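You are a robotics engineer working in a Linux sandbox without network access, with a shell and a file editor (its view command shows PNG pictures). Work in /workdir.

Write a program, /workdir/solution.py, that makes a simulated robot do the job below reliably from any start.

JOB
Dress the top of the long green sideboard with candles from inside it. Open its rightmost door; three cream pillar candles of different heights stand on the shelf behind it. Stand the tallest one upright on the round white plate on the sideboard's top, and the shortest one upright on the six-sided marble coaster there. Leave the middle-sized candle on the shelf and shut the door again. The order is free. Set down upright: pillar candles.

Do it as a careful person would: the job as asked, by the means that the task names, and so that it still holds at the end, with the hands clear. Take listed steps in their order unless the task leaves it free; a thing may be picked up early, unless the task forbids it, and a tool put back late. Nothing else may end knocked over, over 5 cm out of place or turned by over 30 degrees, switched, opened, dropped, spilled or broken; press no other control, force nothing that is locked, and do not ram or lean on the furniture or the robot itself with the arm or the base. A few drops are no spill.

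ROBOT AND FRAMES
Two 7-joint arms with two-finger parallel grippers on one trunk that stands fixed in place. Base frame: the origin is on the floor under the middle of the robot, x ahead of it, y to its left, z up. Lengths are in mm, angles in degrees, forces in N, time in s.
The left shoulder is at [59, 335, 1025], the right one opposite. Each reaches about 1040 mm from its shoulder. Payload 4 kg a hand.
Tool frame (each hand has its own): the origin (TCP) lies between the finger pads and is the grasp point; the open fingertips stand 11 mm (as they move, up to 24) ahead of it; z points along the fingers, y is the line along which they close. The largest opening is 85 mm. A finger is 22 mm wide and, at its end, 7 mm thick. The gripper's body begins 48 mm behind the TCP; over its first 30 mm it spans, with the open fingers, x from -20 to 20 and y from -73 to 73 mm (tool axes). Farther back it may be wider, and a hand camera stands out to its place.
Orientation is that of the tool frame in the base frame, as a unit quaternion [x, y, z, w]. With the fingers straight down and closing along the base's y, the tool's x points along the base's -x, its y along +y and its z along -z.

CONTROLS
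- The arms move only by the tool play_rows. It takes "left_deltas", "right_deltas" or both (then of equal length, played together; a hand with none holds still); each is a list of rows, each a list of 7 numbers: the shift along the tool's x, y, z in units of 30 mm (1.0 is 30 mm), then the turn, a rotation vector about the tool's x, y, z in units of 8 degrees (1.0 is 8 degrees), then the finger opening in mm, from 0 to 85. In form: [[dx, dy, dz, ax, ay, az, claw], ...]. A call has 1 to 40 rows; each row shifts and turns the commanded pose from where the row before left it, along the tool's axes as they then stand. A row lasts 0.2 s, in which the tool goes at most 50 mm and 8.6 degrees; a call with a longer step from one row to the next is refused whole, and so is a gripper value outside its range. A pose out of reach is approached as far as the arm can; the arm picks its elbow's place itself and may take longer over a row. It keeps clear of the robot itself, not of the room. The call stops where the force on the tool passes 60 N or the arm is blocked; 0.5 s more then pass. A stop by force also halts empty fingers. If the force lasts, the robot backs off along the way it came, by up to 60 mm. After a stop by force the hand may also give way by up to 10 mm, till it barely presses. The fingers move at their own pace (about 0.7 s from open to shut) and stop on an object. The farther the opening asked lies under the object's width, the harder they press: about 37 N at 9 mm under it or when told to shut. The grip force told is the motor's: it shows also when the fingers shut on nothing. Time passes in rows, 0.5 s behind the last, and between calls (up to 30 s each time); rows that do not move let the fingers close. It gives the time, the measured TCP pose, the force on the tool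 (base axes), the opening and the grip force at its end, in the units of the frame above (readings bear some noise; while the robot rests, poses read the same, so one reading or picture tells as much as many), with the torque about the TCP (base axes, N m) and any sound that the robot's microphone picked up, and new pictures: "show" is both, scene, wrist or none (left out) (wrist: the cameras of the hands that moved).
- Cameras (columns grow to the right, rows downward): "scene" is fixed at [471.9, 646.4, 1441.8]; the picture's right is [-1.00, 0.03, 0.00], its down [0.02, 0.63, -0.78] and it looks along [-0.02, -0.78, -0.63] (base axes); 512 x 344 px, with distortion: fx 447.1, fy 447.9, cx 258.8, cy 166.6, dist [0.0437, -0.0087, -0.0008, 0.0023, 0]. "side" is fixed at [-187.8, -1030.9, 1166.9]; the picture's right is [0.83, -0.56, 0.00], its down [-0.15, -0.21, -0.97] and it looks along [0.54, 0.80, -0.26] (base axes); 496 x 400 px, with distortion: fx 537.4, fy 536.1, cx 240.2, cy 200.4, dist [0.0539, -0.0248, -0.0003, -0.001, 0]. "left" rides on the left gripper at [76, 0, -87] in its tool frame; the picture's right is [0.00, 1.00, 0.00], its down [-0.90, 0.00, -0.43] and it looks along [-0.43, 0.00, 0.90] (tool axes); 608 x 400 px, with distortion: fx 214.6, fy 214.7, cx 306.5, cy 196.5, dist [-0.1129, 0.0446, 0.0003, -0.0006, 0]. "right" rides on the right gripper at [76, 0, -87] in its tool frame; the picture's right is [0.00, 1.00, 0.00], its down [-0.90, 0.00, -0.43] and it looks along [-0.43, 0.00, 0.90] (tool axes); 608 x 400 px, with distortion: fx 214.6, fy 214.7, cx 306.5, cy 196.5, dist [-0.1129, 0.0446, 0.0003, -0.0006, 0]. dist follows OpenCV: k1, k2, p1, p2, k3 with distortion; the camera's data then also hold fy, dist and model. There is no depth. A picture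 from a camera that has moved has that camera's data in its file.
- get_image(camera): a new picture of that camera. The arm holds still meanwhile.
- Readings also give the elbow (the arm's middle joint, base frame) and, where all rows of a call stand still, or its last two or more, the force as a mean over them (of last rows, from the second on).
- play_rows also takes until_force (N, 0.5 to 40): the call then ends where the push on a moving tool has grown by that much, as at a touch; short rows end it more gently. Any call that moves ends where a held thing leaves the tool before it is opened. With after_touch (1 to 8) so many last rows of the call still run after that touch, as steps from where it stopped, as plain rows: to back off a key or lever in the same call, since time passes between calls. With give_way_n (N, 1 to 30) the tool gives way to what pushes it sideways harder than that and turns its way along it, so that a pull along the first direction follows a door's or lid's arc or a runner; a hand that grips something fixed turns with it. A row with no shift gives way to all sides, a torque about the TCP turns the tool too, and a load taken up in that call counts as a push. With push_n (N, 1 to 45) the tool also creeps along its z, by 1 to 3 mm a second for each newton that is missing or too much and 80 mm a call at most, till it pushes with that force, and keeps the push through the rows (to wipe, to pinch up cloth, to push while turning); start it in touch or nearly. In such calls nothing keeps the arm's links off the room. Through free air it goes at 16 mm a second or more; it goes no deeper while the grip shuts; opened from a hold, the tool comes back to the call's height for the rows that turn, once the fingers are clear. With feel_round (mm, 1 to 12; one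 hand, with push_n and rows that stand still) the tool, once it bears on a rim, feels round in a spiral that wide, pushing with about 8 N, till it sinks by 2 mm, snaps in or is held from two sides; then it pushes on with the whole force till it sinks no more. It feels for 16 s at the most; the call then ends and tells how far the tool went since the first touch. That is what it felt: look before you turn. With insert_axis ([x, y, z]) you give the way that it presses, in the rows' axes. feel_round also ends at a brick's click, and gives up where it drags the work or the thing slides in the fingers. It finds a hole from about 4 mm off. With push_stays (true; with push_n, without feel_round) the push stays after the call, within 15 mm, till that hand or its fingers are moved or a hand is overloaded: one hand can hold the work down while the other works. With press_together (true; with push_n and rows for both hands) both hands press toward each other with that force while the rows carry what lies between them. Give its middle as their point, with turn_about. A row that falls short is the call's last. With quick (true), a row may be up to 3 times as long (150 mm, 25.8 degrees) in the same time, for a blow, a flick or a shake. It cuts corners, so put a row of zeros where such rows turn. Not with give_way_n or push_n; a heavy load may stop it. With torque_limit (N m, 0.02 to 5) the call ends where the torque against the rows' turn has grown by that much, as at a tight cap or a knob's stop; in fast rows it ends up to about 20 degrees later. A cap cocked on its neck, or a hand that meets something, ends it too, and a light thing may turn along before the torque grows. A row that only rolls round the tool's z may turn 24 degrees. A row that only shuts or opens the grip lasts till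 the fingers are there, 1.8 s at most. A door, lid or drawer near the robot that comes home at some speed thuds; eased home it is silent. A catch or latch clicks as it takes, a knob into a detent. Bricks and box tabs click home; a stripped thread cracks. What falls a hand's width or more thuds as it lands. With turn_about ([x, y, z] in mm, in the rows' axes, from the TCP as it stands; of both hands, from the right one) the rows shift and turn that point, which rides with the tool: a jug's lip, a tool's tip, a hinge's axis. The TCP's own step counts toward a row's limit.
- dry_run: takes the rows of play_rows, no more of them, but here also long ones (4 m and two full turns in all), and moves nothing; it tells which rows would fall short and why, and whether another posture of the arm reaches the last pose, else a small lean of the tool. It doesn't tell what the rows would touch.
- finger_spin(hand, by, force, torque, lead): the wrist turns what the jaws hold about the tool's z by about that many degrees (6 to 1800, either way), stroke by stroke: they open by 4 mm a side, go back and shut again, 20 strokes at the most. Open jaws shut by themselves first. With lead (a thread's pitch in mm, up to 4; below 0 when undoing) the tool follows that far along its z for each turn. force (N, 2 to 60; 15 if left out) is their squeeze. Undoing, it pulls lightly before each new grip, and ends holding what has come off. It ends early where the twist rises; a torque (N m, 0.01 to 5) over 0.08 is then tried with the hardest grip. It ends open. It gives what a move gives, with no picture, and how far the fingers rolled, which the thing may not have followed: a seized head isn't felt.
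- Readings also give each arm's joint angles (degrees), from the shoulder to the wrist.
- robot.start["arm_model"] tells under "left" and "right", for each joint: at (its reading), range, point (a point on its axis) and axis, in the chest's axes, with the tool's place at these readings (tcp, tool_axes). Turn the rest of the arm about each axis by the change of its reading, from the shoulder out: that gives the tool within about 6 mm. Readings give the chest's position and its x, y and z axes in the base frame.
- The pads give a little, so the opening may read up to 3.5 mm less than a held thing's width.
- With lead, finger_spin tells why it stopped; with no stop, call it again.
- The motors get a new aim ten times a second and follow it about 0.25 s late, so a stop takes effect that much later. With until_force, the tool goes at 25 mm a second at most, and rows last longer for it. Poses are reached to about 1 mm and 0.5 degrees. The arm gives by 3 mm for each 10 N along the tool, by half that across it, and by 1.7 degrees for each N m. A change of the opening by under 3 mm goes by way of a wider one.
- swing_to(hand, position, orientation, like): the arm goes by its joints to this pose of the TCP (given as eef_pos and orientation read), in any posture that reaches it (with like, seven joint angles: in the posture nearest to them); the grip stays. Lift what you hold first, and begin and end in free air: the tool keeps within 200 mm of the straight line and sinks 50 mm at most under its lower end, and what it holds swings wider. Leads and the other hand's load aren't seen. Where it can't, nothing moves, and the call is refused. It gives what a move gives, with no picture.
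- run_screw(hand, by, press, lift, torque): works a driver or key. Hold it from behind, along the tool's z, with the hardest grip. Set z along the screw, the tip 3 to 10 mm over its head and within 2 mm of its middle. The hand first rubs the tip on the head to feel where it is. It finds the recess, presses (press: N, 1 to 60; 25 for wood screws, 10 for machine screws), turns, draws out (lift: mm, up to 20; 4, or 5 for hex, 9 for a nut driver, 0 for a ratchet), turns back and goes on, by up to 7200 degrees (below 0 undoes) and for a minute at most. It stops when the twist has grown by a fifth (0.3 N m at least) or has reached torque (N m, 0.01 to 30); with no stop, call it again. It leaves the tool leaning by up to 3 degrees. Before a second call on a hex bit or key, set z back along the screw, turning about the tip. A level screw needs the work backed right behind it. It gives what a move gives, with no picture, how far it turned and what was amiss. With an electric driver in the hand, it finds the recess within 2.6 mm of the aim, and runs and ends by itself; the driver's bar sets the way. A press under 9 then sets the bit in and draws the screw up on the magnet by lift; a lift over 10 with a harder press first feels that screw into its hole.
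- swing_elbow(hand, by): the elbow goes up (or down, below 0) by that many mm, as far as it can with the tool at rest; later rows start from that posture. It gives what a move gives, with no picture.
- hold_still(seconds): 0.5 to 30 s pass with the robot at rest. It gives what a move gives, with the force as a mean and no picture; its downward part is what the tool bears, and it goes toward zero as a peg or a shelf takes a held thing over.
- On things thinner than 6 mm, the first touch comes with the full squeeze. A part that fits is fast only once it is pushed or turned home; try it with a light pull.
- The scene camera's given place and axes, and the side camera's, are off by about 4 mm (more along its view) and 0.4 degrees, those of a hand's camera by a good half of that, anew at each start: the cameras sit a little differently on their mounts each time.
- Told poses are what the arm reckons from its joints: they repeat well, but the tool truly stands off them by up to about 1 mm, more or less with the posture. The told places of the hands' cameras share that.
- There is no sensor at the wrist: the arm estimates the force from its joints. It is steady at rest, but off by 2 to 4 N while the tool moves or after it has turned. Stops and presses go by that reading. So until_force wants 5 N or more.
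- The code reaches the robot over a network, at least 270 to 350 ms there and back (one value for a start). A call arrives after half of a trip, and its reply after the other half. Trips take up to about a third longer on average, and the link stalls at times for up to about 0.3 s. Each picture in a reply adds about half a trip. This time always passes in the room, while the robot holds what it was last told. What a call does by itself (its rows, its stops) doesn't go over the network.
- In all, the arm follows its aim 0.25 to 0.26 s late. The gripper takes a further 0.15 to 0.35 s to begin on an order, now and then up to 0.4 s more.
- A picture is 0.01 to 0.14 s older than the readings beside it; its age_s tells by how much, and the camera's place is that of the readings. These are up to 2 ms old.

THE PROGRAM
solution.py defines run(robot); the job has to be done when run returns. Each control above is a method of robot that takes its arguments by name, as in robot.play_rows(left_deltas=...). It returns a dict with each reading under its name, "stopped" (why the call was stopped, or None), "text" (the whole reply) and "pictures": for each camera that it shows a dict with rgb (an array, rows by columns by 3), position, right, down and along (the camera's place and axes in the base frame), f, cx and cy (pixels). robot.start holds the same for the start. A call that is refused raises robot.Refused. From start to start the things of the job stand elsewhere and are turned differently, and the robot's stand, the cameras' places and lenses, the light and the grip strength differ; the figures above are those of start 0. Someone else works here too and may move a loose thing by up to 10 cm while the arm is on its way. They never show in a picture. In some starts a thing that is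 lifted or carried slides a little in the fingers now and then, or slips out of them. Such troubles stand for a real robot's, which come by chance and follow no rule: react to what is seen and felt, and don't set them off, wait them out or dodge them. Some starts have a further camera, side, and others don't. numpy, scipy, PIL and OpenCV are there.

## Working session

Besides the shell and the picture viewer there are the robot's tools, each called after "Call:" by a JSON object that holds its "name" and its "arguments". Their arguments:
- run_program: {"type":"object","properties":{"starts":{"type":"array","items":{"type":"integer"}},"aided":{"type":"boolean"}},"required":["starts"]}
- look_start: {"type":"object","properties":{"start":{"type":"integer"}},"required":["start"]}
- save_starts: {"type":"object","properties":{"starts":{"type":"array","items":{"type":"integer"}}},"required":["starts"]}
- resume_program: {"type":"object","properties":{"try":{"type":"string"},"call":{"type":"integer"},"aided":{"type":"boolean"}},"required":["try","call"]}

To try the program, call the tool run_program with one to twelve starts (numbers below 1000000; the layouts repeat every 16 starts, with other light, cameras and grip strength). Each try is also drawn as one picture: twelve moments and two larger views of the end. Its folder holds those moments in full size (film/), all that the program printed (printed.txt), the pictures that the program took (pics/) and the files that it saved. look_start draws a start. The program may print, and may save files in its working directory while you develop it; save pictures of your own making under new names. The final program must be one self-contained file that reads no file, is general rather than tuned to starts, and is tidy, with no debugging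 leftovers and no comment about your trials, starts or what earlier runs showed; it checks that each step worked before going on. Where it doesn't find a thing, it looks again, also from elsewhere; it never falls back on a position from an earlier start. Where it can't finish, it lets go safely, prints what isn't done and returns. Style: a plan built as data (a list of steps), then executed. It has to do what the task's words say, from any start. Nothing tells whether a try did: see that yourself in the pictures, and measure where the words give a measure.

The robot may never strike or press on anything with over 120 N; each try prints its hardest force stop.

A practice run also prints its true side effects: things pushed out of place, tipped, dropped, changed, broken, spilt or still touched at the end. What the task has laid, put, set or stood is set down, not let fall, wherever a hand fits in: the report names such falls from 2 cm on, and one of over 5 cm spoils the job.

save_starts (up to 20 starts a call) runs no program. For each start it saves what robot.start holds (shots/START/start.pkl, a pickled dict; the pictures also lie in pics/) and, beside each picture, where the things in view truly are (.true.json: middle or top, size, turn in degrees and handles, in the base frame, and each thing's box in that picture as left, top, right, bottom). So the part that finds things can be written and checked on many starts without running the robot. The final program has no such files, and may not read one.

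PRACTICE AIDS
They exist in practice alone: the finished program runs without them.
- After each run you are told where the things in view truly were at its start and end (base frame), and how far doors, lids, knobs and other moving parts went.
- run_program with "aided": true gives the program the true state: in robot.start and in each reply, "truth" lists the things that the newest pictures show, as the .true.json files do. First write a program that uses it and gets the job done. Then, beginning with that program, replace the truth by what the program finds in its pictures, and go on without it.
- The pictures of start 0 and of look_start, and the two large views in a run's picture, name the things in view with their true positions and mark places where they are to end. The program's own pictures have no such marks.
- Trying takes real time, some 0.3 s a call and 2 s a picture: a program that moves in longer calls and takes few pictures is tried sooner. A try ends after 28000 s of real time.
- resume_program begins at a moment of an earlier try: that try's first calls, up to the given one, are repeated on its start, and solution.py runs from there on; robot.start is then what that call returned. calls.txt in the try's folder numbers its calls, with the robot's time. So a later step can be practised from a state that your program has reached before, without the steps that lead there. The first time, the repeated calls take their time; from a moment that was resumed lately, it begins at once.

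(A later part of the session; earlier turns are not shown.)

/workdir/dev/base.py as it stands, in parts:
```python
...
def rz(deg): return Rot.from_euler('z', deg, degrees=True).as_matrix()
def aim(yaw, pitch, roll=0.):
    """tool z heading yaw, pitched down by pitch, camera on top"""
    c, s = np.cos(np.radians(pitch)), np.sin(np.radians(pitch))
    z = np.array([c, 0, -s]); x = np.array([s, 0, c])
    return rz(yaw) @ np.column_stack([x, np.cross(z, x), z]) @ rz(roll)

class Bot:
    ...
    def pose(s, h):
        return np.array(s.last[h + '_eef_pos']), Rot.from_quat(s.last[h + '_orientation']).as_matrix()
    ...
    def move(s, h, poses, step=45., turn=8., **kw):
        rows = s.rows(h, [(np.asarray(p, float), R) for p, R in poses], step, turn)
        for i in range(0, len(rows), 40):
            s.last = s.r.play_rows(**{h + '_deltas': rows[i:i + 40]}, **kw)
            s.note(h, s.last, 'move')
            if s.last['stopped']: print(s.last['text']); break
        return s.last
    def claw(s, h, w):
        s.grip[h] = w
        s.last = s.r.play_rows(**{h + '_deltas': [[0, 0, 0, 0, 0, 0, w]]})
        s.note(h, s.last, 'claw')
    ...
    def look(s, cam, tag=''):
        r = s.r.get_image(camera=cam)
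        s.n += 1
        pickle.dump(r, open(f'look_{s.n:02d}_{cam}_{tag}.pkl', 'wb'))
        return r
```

View /workdir/pics/z.png

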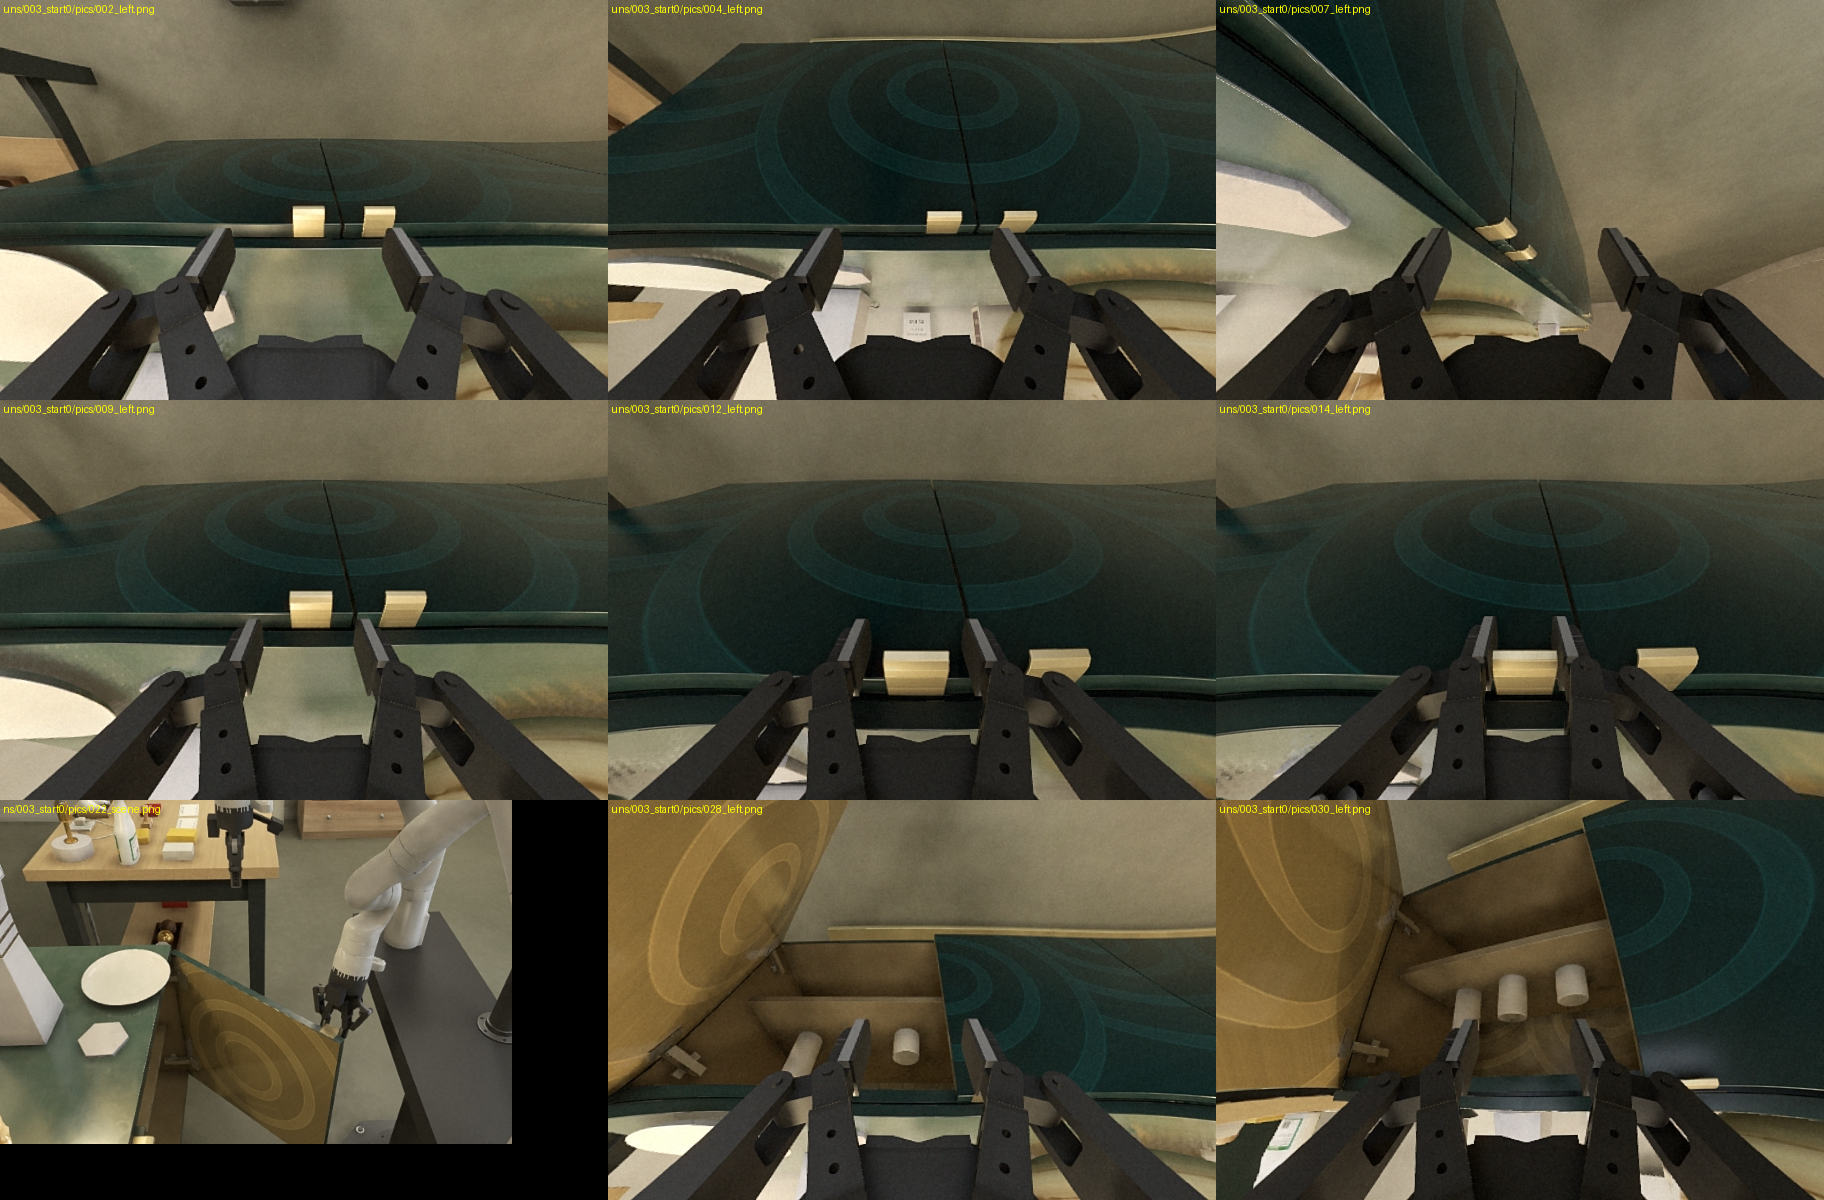

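View /workdir/runs/003_start0/film.png

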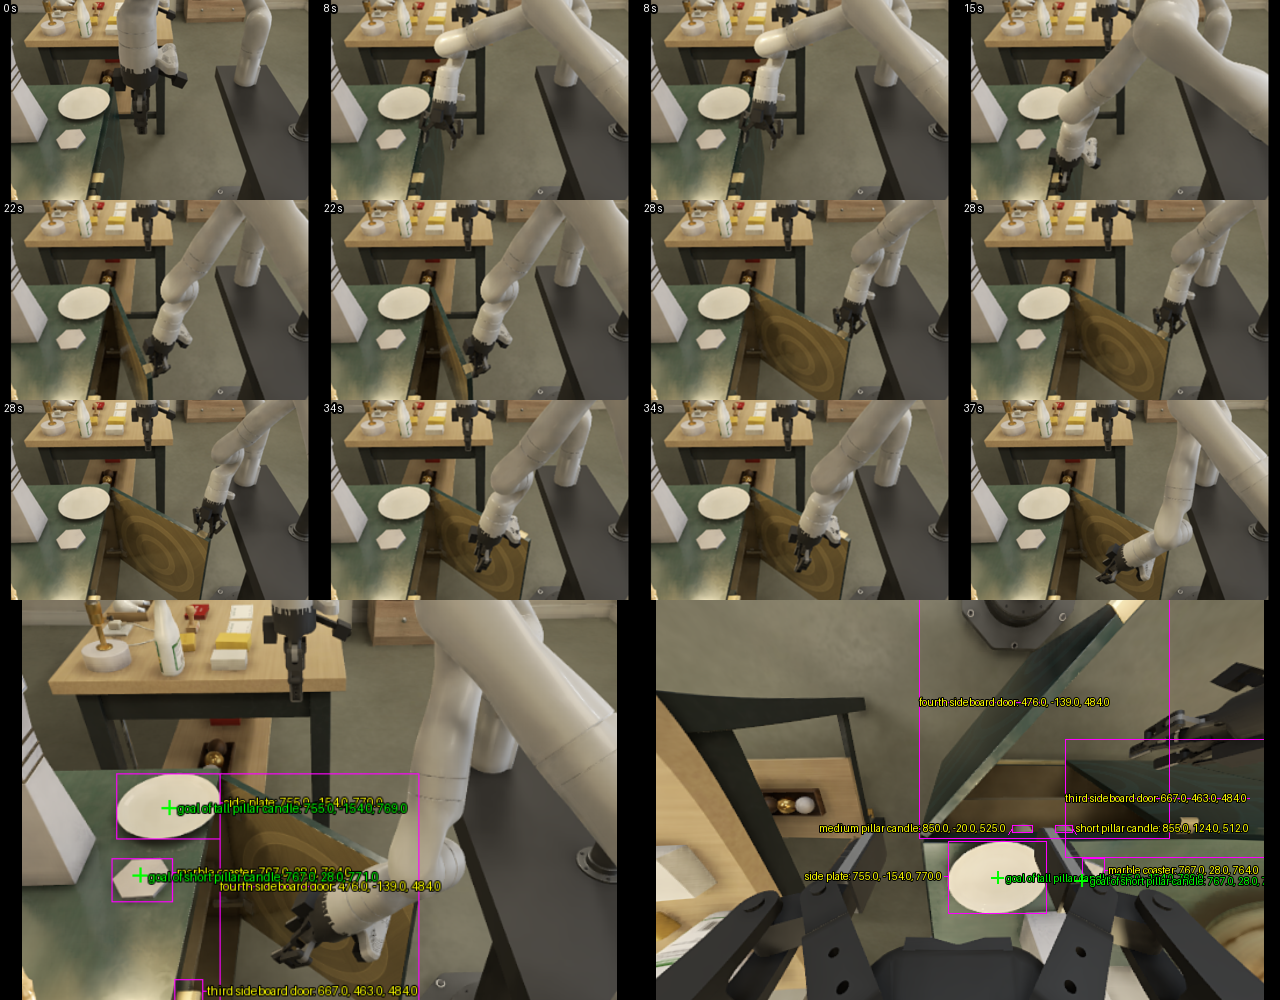

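```bash
cd /workdir/dev && cat > e2.py <<'EOF'
def run(robot):
    b = Bot(robot)
    door = [t for t in robot.start['truth'] if 'door' in t['name']][0]
    P = np.array(door['pivot']); H = np.array(door['handles'][0])
    yaw = round((np.degrees(np.arctan2(*(H - P)[1::-1])) - 92.45) / 5) * 5
    W = lambda u, v, z, th=0: P + rz(yaw + th) @ np.array([u, v, z], float)
    h = 'right' if yaw > 20 else 'left'
    o = 'left' if h == 'right' else 'right'
    D = lambda th=0, pitch=90: aim(yaw + th, pitch, 180)
    p, R = b.pose(o)
    b.move(o, [(np.array([400, 450 if o == 'left' else -480, 1120]), R)])
    b.move(h, [(W(-120, 440, 1000), D())])
    b.look(h, 'high')
    b.grip[h] = 55
    b.move(h, [(W(-60, 467, 820), D(0, 80))])
    b.look(h, 'pre')
    b.move(h, [(W(-26, 467, 760), D(0, 80)), (W(-24, 467, 733), D(0, 80))], step=20)
    b.claw(h, 0)
    b.move(h, [(W(-24, 467, 733, t), D(t, 80)) for t in np.arange(.5, 2.1, .5)])
    print(b.last['text'])
    top = 85 if h == 'right' else 70
    for a in range(2, top, 17):
        b.move(h, [(W(-24, 467, 733, t), D(t, 80)) for t in np.linspace(a, min(top, a + 17), 7)[1:]])
    b.claw(h, 55)
    b.move(h, [(W(-30, 467, 800, top), D(top, 80))])
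    b.grip[h] = 85
    b.move(h, [(W(-220, 330, 830), D(0, 70))])
    r = b.look(h, 'in1')
    b.move(h, [(W(-110, 300, 700), D(0, 50))])
    r = b.look(h, 'in2')
    for t in r['truth']:
        print('TRUE', t['name'], np.round(rz(-yaw) @ (np.array(t['centre']) - P)), t.get('size'), t.get('now'))
    r = robot.dry_run(**{h + '_deltas': [[0, 0, -3, 0, 0, 0, 85], [0, 0, 0, 0, 0, 5, 85]]})
    print(r)
    r = robot.dry_run(**{h + '_deltas': [[0, 0, 30, 0, 0, 0, 85]]})
    print(r)
EOF
cat base.py e2.py > ../solution.py
```

```text
(no output)
```

Call:
{"name": "run_program", "arguments": {"starts": [1,2,3,4,5,6,7,8,9,10,11,12], "aided": true}}

```text
start 1: the program ran to its end; ended at 31 s after 20 calls; force stops 0; side effects: none; picture: runs/004_start1/film.png
truly, at the start (base frame, mm): fourth sideboard door middle [667.0, 47.0, 484.0], turned to 0.0 degrees (shut 0.0, open 108.0); side plate middle [849.0, -124.0, 770.0], turned -93.0 degrees; marble coaster middle [805.0, 233.0, 764.0], turned -27.0 degrees; bowl price tag middle [889.0, 348.0, 862.0], turned to -0.0 degrees (shut -2.0, open 150.0); right lamp price tag middle [878.0, 80.0, 1151.0], turned to -0.0 degrees (shut -2.0, open 150.0)
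truly, at the end (base frame, mm): fourth sideboard door middle [433.0, -112.0, 484.0], turned to 69.9 degrees (shut 0.0, open 108.0); tall pillar candle middle [873.0, -87.0, 545.0], turned 157.0 degrees; side plate middle [849.0, -124.0, 770.0], turned -93.0 degrees; short pillar candle middle [874.0, 226.0, 512.0], turned -137.0 degrees; marble coaster middle [805.0, 233.0, 764.0], turned -27.0 degrees; medium pillar candle middle [850.0, 80.0, 525.0], turned -90.0 degrees; bowl price tag middle [889.0, 348.0, 862.0], turned to -0.0 degrees (shut -2.0, open 150.0)
truly, parts that move: fourth sideboard door turns from 0 (shut) to 108 (open) degrees: 0 at the start, 0 to 69.9 on the way, 69.9 at the end; bowl price tag turns from -2 (shut) to 150 (open) degrees: -0 at the start, -0 to -0 on the way, -0 at the end; right lamp price tag turns from -2 (shut) to 150 (open) degrees: -0 at the start, -0 to -0 on the way, -0 at the end; third sideboard door turns from 0 (shut) to 100 (open) degrees: 0 at the start, 0 to 0 on the way, 0 at the end
 'shut_open': [0.0, 108.0]}, {'name': 'tall pillar candle', 'centre': [873.0, -87.0, 545.0], 'size': [70.0, 70.0, 140.0], 'yaw': 157.0, 'tilt': 0, 'foot_top_z': [475.0, 615.0]}, {'name': 'side plate', 'centre': [849.0, -124.0, 770.0], 'size': [200.0, 197.0, 20.0], 'yaw': -93.0, 'tilt': 0, 'foot_top_z': [760.0, 780.0]}, {'name': 'short pillar candle', 'centre': [874.0, 226.0, 512.0], 'size': [70.0, 70.0, 75.0], 'yaw': -137.0, 'tilt': 0, 'foot_top_z': [475.0, 550.0]}, {'name': 'marble coaster', 'centre': [805.0, 233.0, 764.0], 'size': [87.0, 100.0, 8.0], 'yaw': -27.0, 'tilt': 0, 'foot_top_z': [760.0, 768.0]}, {'name': 'medium pillar candle', 'centre': [850.0, 80.0, 525.0], 'size': [70.0, 70.0, 100.0], 'yaw': -90.0, 'tilt': 0, 'foot_top_z':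 [475.0, 575.0]}, {'name': 'bowl price tag', 'centre': [889.0, 348.0, 862.0], 'moves': 'turns', 'axis': [-0.8, 0.6, 0.0], 'pivot': [889.0, 348.0, 954.0], 'now': -0.0, 'shut_open': [-2.0, 150.0]}], 'pictures': {}}
{'stopped': None, 'text': 'left hand would fall short: row 1 (row 1: joint 2, 4 at its end (1 is at the shoulder); short by 478.0 mm and 0.0 degrees; no clear posture reaches the last pose from here)', 'left hand would fall short': 'row 1 (row 1: joint 2, 4 at its end (1 is at the shoulder); short by 478.0 mm and 0.0 degrees; no clear posture reaches the last pose from here)', 'truth': [{'name': 'fourth sideboard door', 'centre': [433.0, -112.0, 484.0], 'handles': [[218.0, -58.0, 735.0]], 'moves': 'turns', 'axis': [0.0, 0.0, 1.0], 'pivot': [663.0, -200.0, 0.0], 'now': 69.9, 'shut_open': [0.0, 108.0]}, {'name': 'tall pillar candle', 'centre': [873.0, -87.0, 545.0], 'size': [70.0, 70.0, 140.0], 'yaw': 157.0, 'tilt': 0, 'foot_top_z': [475.0, 615.0]}, {'name': 'side plate', 'centre': [849.0, -124.0, 770.0], 'size': [200.0, 197.0, 20.0], 'yaw': -93.0, 'tilt': 0, 'foot_top_z': [760.0, 780.0]}, {'name': 'short pillar candle', 'centre': [874.0, 226.0, 512.0], 'size': [70.0, 70.0, 75.0], 'yaw': -137.0, 'tilt': 0, 'foot_top_z': [475.0, 550.0]}, {'name': 'marble coaster', 'centre': [805.0, 233.0, 764.0], 'size': [87.0, 100.0, 8.0], 'yaw': -27.0, 'tilt': 0, 'foot_top_z': [760.0, 768.0]}, {'name': 'medium pillar candle', 'centre': [850.0, 80.0, 525.0], 'size': [70.0, 70.0, 100.0], 'yaw': -90.0, 'tilt': 0, 'foot_top_z': [475.0, 575.0]}, {'name': 'bowl price tag', 'centre': [889.0, 348.0, 862.0], 'moves': 'turns', 'axis': [-0.8, 0.6, 0.0], 'pivot': [889.0, 348.0, 954.0], 'now': -0.0, 'shut_open': [-2.0, 150.0]}], 'pictures': {}}

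start 2: the program ran to its end; ended at 32 s after 20 calls; force stops 0; side effects: none; picture: runs/004_start2/film.png
truly, at the start (base frame, mm): fourth sideboard door middle [667.0, -3.0, 484.0], turned to 0.0 degrees (shut 0.0, open 108.0); side plate middle [770.0, -150.0, 770.0], turned -90.0 degrees; marble coaster middle [872.0, 221.0, 764.0], turned -66.0 degrees; right lamp price tag middle [878.0, 30.0, 1151.0], turned to -0.0 degrees (shut -2.0, open 150.0)
truly, at the end (base frame, mm): fourth sideboard door middle [433.0, -162.0, 484.0], turned to 70.0 degrees (shut 0.0, open 108.0); tall pillar candle middle [880.0, -137.0, 545.0], turned 60.0 degrees; side plate middle [770.0, -150.0, 770.0], turned -90.0 degrees; short pillar candle middle [849.0, 196.0, 512.0], turned 114.0 degrees; marble coaster middle [872.0, 221.0, 764.0], turned -66.0 degrees; medium pillar candle middle [850.0, 30.0, 525.0], turned -90.0 degrees; bowl price tag middle [889.0, 298.0, 862.0], turned to -0.0 degrees (shut -2.0, open 150.0)
truly, parts that move: fourth sideboard door turns from 0 (shut) to 108 (open) degrees: 0 at the start, 0 to 70 on the way, 70 at the end; right lamp price tag turns from -2 (shut) to 150 (open) degrees: -0 at the start, -0 to -0 on the way, -0 at the end; bowl price tag turns from -2 (shut) to 150 (open) degrees: -0 at the start, -0 to -0 on the way, -0 at the end; third sideboard door turns from 0 (shut) to 100 (open) degrees: 0 at the start, 0 to 0 on the way, 0 at the end
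: 70.0, 'shut_open': [0.0, 108.0]}, {'name': 'tall pillar candle', 'centre': [880.0, -137.0, 545.0], 'size': [70.0, 70.0, 140.0], 'yaw': 60.0, 'tilt': 0, 'foot_top_z': [475.0, 615.0]}, {'name': 'side plate', 'centre': [770.0, -150.0, 770.0], 'size': [200.0, 197.0, 20.0], 'yaw': -90.0, 'tilt': 0, 'foot_top_z': [760.0, 780.0]}, {'name': 'short pillar candle', 'centre': [849.0, 196.0, 512.0], 'size': [70.0, 70.0, 75.0], 'yaw': 114.0, 'tilt': 0, 'foot_top_z': [475.0, 550.0]}, {'name': 'marble coaster', 'centre': [872.0, 221.0, 764.0], 'size': [87.0, 100.0, 8.0], 'yaw': -66.0, 'tilt': 0, 'foot_top_z': [760.0, 768.0]}, {'name': 'medium pillar candle', 'centre': [850.0, 30.0, 525.0], 'size': [70.0, 70.0, 100.0], 'yaw': -90.0, 'tilt': 0, 'foot_top_z': [475.0, 575.0]}, {'name': 'bowl price tag', 'centre': [889.0, 298.0, 862.0], 'moves': 'turns', 'axis': [-0.8, 0.6, 0.0], 'pivot': [889.0, 298.0, 954.0], 'now': -0.0, 'shut_open': [-2.0, 150.0]}], 'pictures': {}}
{'stopped': None, 'text': 'left hand would fall short: row 1 (row 1: joint 4 at its end (1 is at the shoulder); short by 497.0 mm and 0.0 degrees; no clear posture reaches the last pose from here)', 'left hand would fall short': 'row 1 (row 1: joint 4 at its end (1 is at the shoulder); short by 497.0 mm and 0.0 degrees; no clear posture reaches the last pose from here)', 'truth': [{'name': 'fourth sideboard door', 'centre': [433.0, -162.0, 484.0], 'handles': [[217.0, -108.0, 735.0]], 'moves': 'turns', 'axis': [0.0, 0.0, 1.0], 'pivot': [663.0, -250.0, 0.0], 'now': 70.0, 'shut_open': [0.0, 108.0]}, {'name': 'tall pillar candle', 'centre': [880.0, -137.0, 545.0], 'size': [70.0, 70.0, 140.0], 'yaw': 60.0, 'tilt': 0, 'foot_top_z': [475.0, 615.0]}, {'name': 'side plate', 'centre': [770.0, -150.0, 770.0], 'size': [200.0, 197.0, 20.0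], 'yaw': -90.0, 'tilt': 0, 'foot_top_z': [760.0, 780.0]}, {'name': 'short pillar candle', 'centre': [849.0, 196.0, 512.0], 'size': [70.0, 70.0, 75.0], 'yaw': 114.0, 'tilt': 0, 'foot_top_z': [475.0, 550.0]}, {'name': 'marble coaster', 'centre': [872.0, 221.0, 764.0], 'size': [87.0, 100.0, 8.0], 'yaw': -66.0, 'tilt': 0, 'foot_top_z': [760.0, 768.0]}, {'name': 'medium pillar candle', 'centre': [850.0, 30.0, 525.0], 'size': [70.0, 70.0, 100.0], 'yaw': -90.0, 'tilt': 0, 'foot_top_z': [475.0, 575.0]}, {'name': 'bowl price tag', 'centre': [889.0, 298.0, 862.0], 'moves': 'turns', 'axis': [-0.8, 0.6, 0.0], 'pivot': [889.0, 298.0, 954.0], 'now': -0.0, 'shut_open': [-2.0, 150.0]}], 'pictures': {}}

start 3: the program ran to its end; ended at 30 s after 20 calls; force stops 0; side effects: none; picture: runs/004_start3/film.png
truly, at the start (base frame, mm): fourth sideboard door middle [667.0, -53.0, 484.0], turned to 0.0 degrees (shut 0.0, open 108.0); side plate middle [770.0, -200.0, 770.0], turned -90.0 degrees; marble coaster middle [779.0, -20.0, 764.0], turned -29.0 degrees; bowl price tag middle [889.0, 248.0, 862.0], turned to -0.0 degrees (shut -2.0, open 150.0)
truly, at the end (base frame, mm): fourth sideboard door middle [433.0, -212.0, 484.0], turned to 70.1 degrees (shut 0.0, open 108.0); tall pillar candle middle [838.0, -189.0, 545.0], turned 16.0 degrees; side plate middle [770.0, -200.0, 770.0], turned -90.0 degrees; short pillar candle middle [858.0, 127.0, 512.0], turned -177.0 degrees; marble coaster middle [779.0, -20.0, 764.0], turned -29.0 degrees; medium pillar candle middle [850.0, -20.0, 525.0], turned -90.0 degrees; bowl price tag middle [889.0, 248.0, 862.0], turned to -0.0 degrees (shut -2.0, open 150.0)
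truly, parts that move: fourth sideboard door turns from 0 (shut) to 108 (open) degrees: 0 at the start, 0 to 70.1 on the way, 70.1 at the end; bowl price tag turns from -2 (shut) to 150 (open) degrees: -0 at the start, -0 to -0 on the way, -0 at the end; right lamp price tag turns from -2 (shut) to 150 (open) degrees: -0 at the start, -0 to -0 on the way, -0 at the end; third sideboard door turns from 0 (shut) to 100 (open) degrees: 0 at the start, 0 to 0 on the way, 0 at the end
.1, 'shut_open': [0.0, 108.0]}, {'name': 'tall pillar candle', 'centre': [838.0, -189.0, 545.0], 'size': [70.0, 70.0, 140.0], 'yaw': 16.0, 'tilt': 0, 'foot_top_z': [475.0, 615.0]}, {'name': 'side plate', 'centre': [770.0, -200.0, 770.0], 'size': [200.0, 197.0, 20.0], 'yaw': -90.0, 'tilt': 0, 'foot_top_z': [760.0, 780.0]}, {'name': 'short pillar candle', 'centre': [858.0, 127.0, 512.0], 'size': [70.0, 70.0, 75.0], 'yaw': -177.0, 'tilt': 0, 'foot_top_z': [475.0, 550.0]}, {'name': 'marble coaster', 'centre': [779.0, -20.0, 764.0], 'size': [87.0, 100.0, 8.0], 'yaw': -29.0, 'tilt': 0, 'foot_top_z': [760.0, 768.0]}, {'name': 'medium pillar candle', 'centre': [850.0, -20.0, 525.0], 'size': [70.0, 70.0, 100.0], 'yaw': -90.0, 'tilt': 0, 'foot_top_z': [475.0, 575.0]}, {'name': 'bowl price tag', 'centre': [889.0, 248.0, 862.0], 'moves': 'turns', 'axis': [-0.8, 0.6, 0.0], 'pivot': [889.0, 248.0, 954.0], 'now': -0.0, 'shut_open': [-2.0, 150.0]}], 'pictures': {}}
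{'stopped': None, 'text': 'left hand would fall short: row 1 (row 1: joint 4 at its end (1 is at the shoulder); short by 521.0 mm and 0.0 degrees; no clear posture reaches the last pose from here)', 'left hand would fall short': 'row 1 (row 1: joint 4 at its end (1 is at the shoulder); short by 521.0 mm and 0.0 degrees; no clear posture reaches the last pose from here)', 'truth': [{'name': 'fourth sideboard door', 'centre': [433.0, -212.0, 484.0], 'handles': [[217.0, -159.0, 735.0]], 'moves': 'turns', 'axis': [0.0, 0.0, 1.0], 'pivot': [663.0, -300.0, 0.0], 'now': 70.1, 'shut_open': [0.0, 108.0]}, {'name': 'tall pillar candle', 'centre': [838.0, -189.0, 545.0], 'size': [70.0, 70.0, 140.0], 'yaw': 16.0, 'tilt': 0, 'foot_top_z': [475.0, 615.0]}, {'name': 'side plate', 'centre': [770.0, -200.0, 770.0], 'size': [200.0, 197.0, 20.0], 'yaw': -90.0, 'tilt': 0, 'foot_top_z': [760.0, 780.0]}, {'name': 'short pillar candle', 'centre': [858.0, 127.0, 512.0], 'size': [70.0, 70.0, 75.0], 'yaw': -177.0, 'tilt': 0, 'foot_top_z': [475.0, 550.0]}, {'name': 'marble coaster', 'centre': [779.0, -20.0, 764.0], 'size': [87.0, 100.0, 8.0], 'yaw': -29.0, 'tilt': 0, 'foot_top_z': [760.0, 768.0]}, {'name': 'medium pillar candle', 'centre': [850.0, -20.0, 525.0], 'size': [70.0, 70.0, 100.0], 'yaw': -90.0, 'tilt': 0, 'foot_top_z': [475.0, 575.0]}, {'name': 'bowl price tag', 'centre': [889.0, 248.0, 862.0], 'moves': 'turns', 'axis': [-0.8, 0.6, 0.0], 'pivot': [889.0, 248.0, 954.0], 'now': -0.0, 'shut_open': [-2.0, 150.0]}], 'pictures': {}}

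start 4: the program ran to its end; ended at 37 s after 21 calls; force stops 0; side effects: none; picture: runs/004_start4/film.png
truly, at the start (base frame, mm): fourth sideboard door middle [580.0, 80.0, 484.0], turned to 0.0 degrees (shut 0.0, open 108.0); side plate middle [757.0, 49.0, 770.0], turned -45.0 degrees; marble coaster middle [571.0, 196.0, 764.0], turned -99.0 degrees; right lamp price tag middle [705.0, 253.0, 1151.0], turned to -0.0 degrees (shut -2.0, open 150.0); bowl price tag middle [524.0, 451.0, 862.0], turned to -0.0 degrees (shut -2.0, open 150.0); right marble lamp middle [746.0, 293.0, 1143.0], turned -45.0 degrees; right marble lamp knob middle [722.0, 269.0, 1288.0], turned to 90.0 degrees (shut 0.0, open 90.0); right lampshade middle [746.0, 293.0, 1400.0], turned -45.0 degrees
truly, at the end (base frame, mm): fourth sideboard door middle [508.0, -135.0, 484.0], turned to 54.8 degrees (shut 0.0, open 108.0); tall pillar candle middle [734.0, 141.0, 545.0], turned -72.0 degrees; side plate middle [757.0, 49.0, 770.0], turned -45.0 degrees; short pillar candle middle [614.0, 292.0, 512.0], turned -133.0 degrees; marble coaster middle [571.0, 196.0, 764.0], turned -99.0 degrees; bowl price tag middle [524.0, 451.0, 862.0], turned to -0.0 degrees (shut -2.0, open 150.0); medium pillar candle middle [686.0, 233.0, 525.0], turned -45.0 degrees; right lamp price tag middle [705.0, 253.0, 1151.0], turned to -0.0 degrees (shut -2.0, open 150.0); onyx bowl middle [322.0, 671.0, 866.0], turned -45.0 degrees; right marble lamp middle [746.0, 293.0, 1143.0], turned -45.0 degrees; right marble lamp knob middle [722.0, 269.0, 1288.0], turned to 90.0 degrees (shut 0.0, open 90.0)
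truly, parts that move: fourth sideboard door turns from 0 (shut) to 108 (open) degrees: 0 at the start, 0 to 55.2 on the way, 54.8 at the end; right lamp price tag turns from -2 (shut) to 150 (open) degrees: -0 at the start, -0 to -0 on the way, -0 at the end; bowl price tag turns from -2 (shut) to 150 (open) degrees: -0 at the start, -0 to -0 on the way, -0 at the end; right marble lamp knob turns from 0 (shut) to 90 (open) degrees: 90 at the start, 90 to 90 on the way, 90 at the end; third sideboard door turns from 0 (shut) to 100 (open) degrees: 0 at the start, 0 to 0 on the way, 0 at the end
'yaw': -45.0, 'tilt': 0, 'foot_top_z': [760.0, 1526.0]}, {'name': 'right marble lamp knob', 'centre': [722.0, 269.0, 1288.0], 'handles': [[717.0, 265.0, 1288.0]], 'moves': 'turns', 'axis': [0.71, 0.71, 0.0], 'pivot': [733.0, 281.0, 1288.0], 'now': 90.0, 'shut_open': [0.0, 90.0]}], 'pictures': {}}
{'stopped': None, 'text': 'right hand would fall short: row 1 (row 1: the arm is stretched; short by 485.0 mm and 0.0 degrees; no clear posture reaches the last pose from here)', 'right hand would fall short': 'row 1 (row 1: the arm is stretched; short by 485.0 mm and 0.0 degrees; no clear posture reaches the last pose from here)', 'truth': [{'name': 'fourth sideboard door', 'centre': [508.0, -135.0, 484.0], 'handles': [[294.0, -196.0, 735.0]], 'moves': 'turns', 'axis': [0.0, 0.0, 1.0], 'pivot': [751.0, -97.0, 0.0], 'now': 54.8, 'shut_open': [0.0, 108.0]}, {'name': 'tall pillar candle', 'centre': [734.0, 141.0, 545.0], 'size': [70.0, 70.0, 140.0], 'yaw': -72.0, 'tilt': 0, 'foot_top_z': [475.0, 615.0]}, {'name': 'side plate', 'centre': [757.0, 49.0, 770.0], 'size': [200.0, 197.0, 20.0], 'yaw': -45.0, 'tilt': 0, 'foot_top_z': [760.0, 780.0]}, {'name': 'short pillar candle', 'centre': [614.0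, 292.0, 512.0], 'size': [70.0, 70.0, 75.0], 'yaw': -133.0, 'tilt': 0, 'foot_top_z': [475.0, 550.0]}, {'name': 'marble coaster', 'centre': [571.0, 196.0, 764.0], 'size': [87.0, 100.0, 8.0], 'yaw': -99.0, 'tilt': 0, 'foot_top_z': [760.0, 768.0]}, {'name': 'bowl price tag', 'centre': [524.0, 451.0, 862.0], 'moves': 'turns', 'axis': [-0.99, -0.14, 0.0], 'pivot': [524.0, 451.0, 954.0], 'now': -0.0, 'shut_open': [-2.0, 150.0]}, {'name': 'medium pillar candle', 'centre': [686.0, 233.0, 525.0], 'size': [70.0, 70.0, 100.0], 'yaw': -45.0, 'tilt': 0, 'foot_top_z': [475.0, 575.0]}, {'name': 'right lamp price tag', 'centre': [705.0, 253.0, 1151.0], 'moves': 'turns', 'axis': [-0.71, 0.71, 0.0], 'pivot': [706.0, 253.0, 1235.0], 'now': -0.0, 'shut_open': [-2.0, 150.0]}, {'name': 'onyx bowl', 'centre': [322.0, 671.0, 866.0], 'size': [594.0, 364.0, 212.0], 'yaw': -45.0, 'tilt': 0, 'foot_top_z': [760.0, 972.0]}, {'name': 'right marble lamp', 'centre': [746.0, 293.0, 1143.0], 'size': [121.0, 115.0, 766.0], 'yaw': -45.0, 'tilt': 0, 'foot_top_z': [760.0, 1526.0]}, {'name': 'right marble lamp knob', 'centre': [722.0, 269.0, 1288.0], 'handles': [[717.0, 265.0, 1288.0]], 'moves': 'turns', 'axis': [0.71, 0.71, 0.0], 'pivot': [733.0, 281.0, 1288.0], 'now': 90.0, 'shut_open': [0.0, 90.0]}], 'pictures': {}}

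start 5: the program ran to its end; ended at 38 s after 21 calls; force stops 0; side effects: none; picture: runs/004_start5/film.png
truly, at the start (base frame, mm): fourth sideboard door middle [580.0, 80.0, 484.0], turned to 0.0 degrees (shut 0.0, open 108.0); side plate middle [757.0, 49.0, 770.0], turned -45.0 degrees; marble coaster middle [583.0, 163.0, 764.0], turned 12.0 degrees; right lamp price tag middle [705.0, 253.0, 1151.0], turned to -0.0 degrees (shut -2.0, open 150.0); bowl price tag middle [524.0, 451.0, 862.0], turned to -0.0 degrees (shut -2.0, open 150.0); right marble lamp middle [746.0, 293.0, 1143.0], turned -45.0 degrees
truly, at the end (base frame, mm): fourth sideboard door middle [560.0, -251.0, 484.0], turned to 84.8 degrees (shut 0.0, open 108.0); tall pillar candle middle [805.0, 109.0, 545.0], turned -88.0 degrees; side plate middle [757.0, 49.0, 770.0], turned -45.0 degrees; short pillar candle middle [633.0, 316.0, 512.0], turned 137.0 degrees; marble coaster middle [583.0, 163.0, 764.0], turned 12.0 degrees; bowl price tag middle [524.0, 451.0, 862.0], turned to -0.0 degrees (shut -2.0, open 150.0); medium pillar candle middle [686.0, 233.0, 525.0], turned -45.0 degrees; right lamp price tag middle [705.0, 253.0, 1151.0], turned to -0.0 degrees (shut -2.0, open 150.0); onyx bowl middle [322.0, 671.0, 866.0], turned -45.0 degrees; right marble lamp middle [746.0, 293.0, 1143.0], turned -45.0 degrees
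truly, parts that move: fourth sideboard door turns from 0 (shut) to 108 (open) degrees: 0 at the start, 0 to 84.8 on the way, 84.8 at the end; right lamp price tag turns from -2 (shut) to 150 (open) degrees: -0 at the start, -0 to -0 on the way, -0 at the end; bowl price tag turns from -2 (shut) to 150 (open) degrees: -0 at the start, -0 to -0 on the way, -0 at the end; third sideboard door turns from 0 (shut) to 100 (open) degrees: 0 at the start, 0 to 0 on the way, 0 at the end
top_z': [475.0, 575.0]}, {'name': 'right lamp price tag', 'centre': [705.0, 253.0, 1151.0], 'moves': 'turns', 'axis': [-0.71, 0.71, 0.0], 'pivot': [706.0, 253.0, 1235.0], 'now': -0.0, 'shut_open': [-2.0, 150.0]}, {'name': 'onyx bowl', 'centre': [322.0, 671.0, 866.0], 'size': [594.0, 364.0, 212.0], 'yaw': -45.0, 'tilt': 0, 'foot_top_z': [760.0, 972.0]}, {'name': 'right marble lamp', 'centre': [746.0, 293.0, 1143.0], 'size': [121.0, 115.0, 766.0], 'yaw': -45.0, 'tilt': 0, 'foot_top_z': [760.0, 1526.0]}], 'pictures': {}}
{'stopped': None, 'text': 'right hand would fall short: row 1 (row 1: the arm is stretched; short by 485.0 mm and 0.0 degrees; no clear posture reaches the last pose from here)', 'right hand would fall short': 'row 1 (row 1: the arm is stretched; short by 485.0 mm and 0.0 degrees; no clear posture reaches the last pose from here)', 'truth': [{'name': 'fourth sideboard door', 'centre': [560.0, -251.0, 484.0], 'handles': [[405.0, -411.0, 735.0]], 'moves': 'turns', 'axis': [0.0, 0.0, 1.0], 'pivot': [751.0, -97.0, 0.0], 'now': 84.8, 'shut_open': [0.0, 108.0]}, {'name': 'tall pillar candle', 'centre': [805.0, 109.0, 545.0], 'size': [70.0, 70.0, 140.0], 'yaw': -88.0, 'tilt': 0, 'foot_top_z': [475.0, 615.0]}, {'name': 'side plate', 'centre': [757.0, 49.0, 770.0], 'size': [200.0, 197.0, 20.0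], 'yaw': -45.0, 'tilt': 0, 'foot_top_z': [760.0, 780.0]}, {'name': 'short pillar candle', 'centre': [633.0, 316.0, 512.0], 'size': [70.0, 70.0, 75.0], 'yaw': 137.0, 'tilt': 0, 'foot_top_z': [475.0, 550.0]}, {'name': 'marble coaster', 'centre': [583.0, 163.0, 764.0], 'size': [87.0, 100.0, 8.0], 'yaw': 12.0, 'tilt': 0, 'foot_top_z': [760.0, 768.0]}, {'name': 'bowl price tag', 'centre': [524.0, 451.0, 862.0], 'moves': 'turns', 'axis': [-0.99, -0.14, 0.0], 'pivot': [524.0, 451.0, 954.0], 'now': -0.0, 'shut_open': [-2.0, 150.0]}, {'name': 'medium pillar candle', 'centre': [686.0, 233.0, 525.0], 'size': [70.0, 70.0, 100.0], 'yaw': -45.0, 'tilt': 0, 'foot_top_z': [475.0, 575.0]}, {'name': 'right lamp price tag', 'centre': [705.0, 253.0, 1151.0], 'moves': 'turns', 'axis': [-0.71, 0.71, 0.0], 'pivot': [706.0, 253.0, 1235.0], 'now': -0.0, 'shut_open': [-2.0, 150.0]}, {'name': 'onyx bowl', 'centre': [322.0, 671.0, 866.0], 'size': [594.0, 364.0, 212.0], 'yaw': -45.0, 'tilt': 0, 'foot_top_z': [760.0, 972.0]}, {'name': 'right marble lamp', 'centre': [746.0, 293.0, 1143.0], 'size': [121.0, 115.0, 766.0], 'yaw': -45.0, 'tilt': 0, 'foot_top_z': [760.0, 1526.0]}], 'pictures': {}}

start 6: the program ran to its end; ended at 32 s after 21 calls; force stops 0; side effects: door is still touched; picture: runs/004_start6/film.png
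truly, at the start (base frame, mm): fourth sideboard door middle [650.0, 80.0, 484.0], turned to 0.0 degrees (shut 0.0, open 108.0); side plate middle [747.0, 102.0, 770.0], turned -43.0 degrees; marble coaster middle [715.0, 396.0, 764.0], turned 162.0 degrees; bowl price tag middle [594.0, 451.0, 862.0], turned to -0.0 degrees (shut -2.0, open 150.0); right marble lamp middle [817.0, 294.0, 1143.0], turned -45.0 degrees; right lamp price tag middle [776.0, 253.0, 1151.0], turned to -0.0 degrees (shut -2.0, open 150.0); onyx bowl middle [392.0, 671.0, 866.0], turned -45.0 degrees; painting price tag middle [862.0, 570.0, 846.0], turned to 0.0 degrees (shut -2.0, open 150.0)
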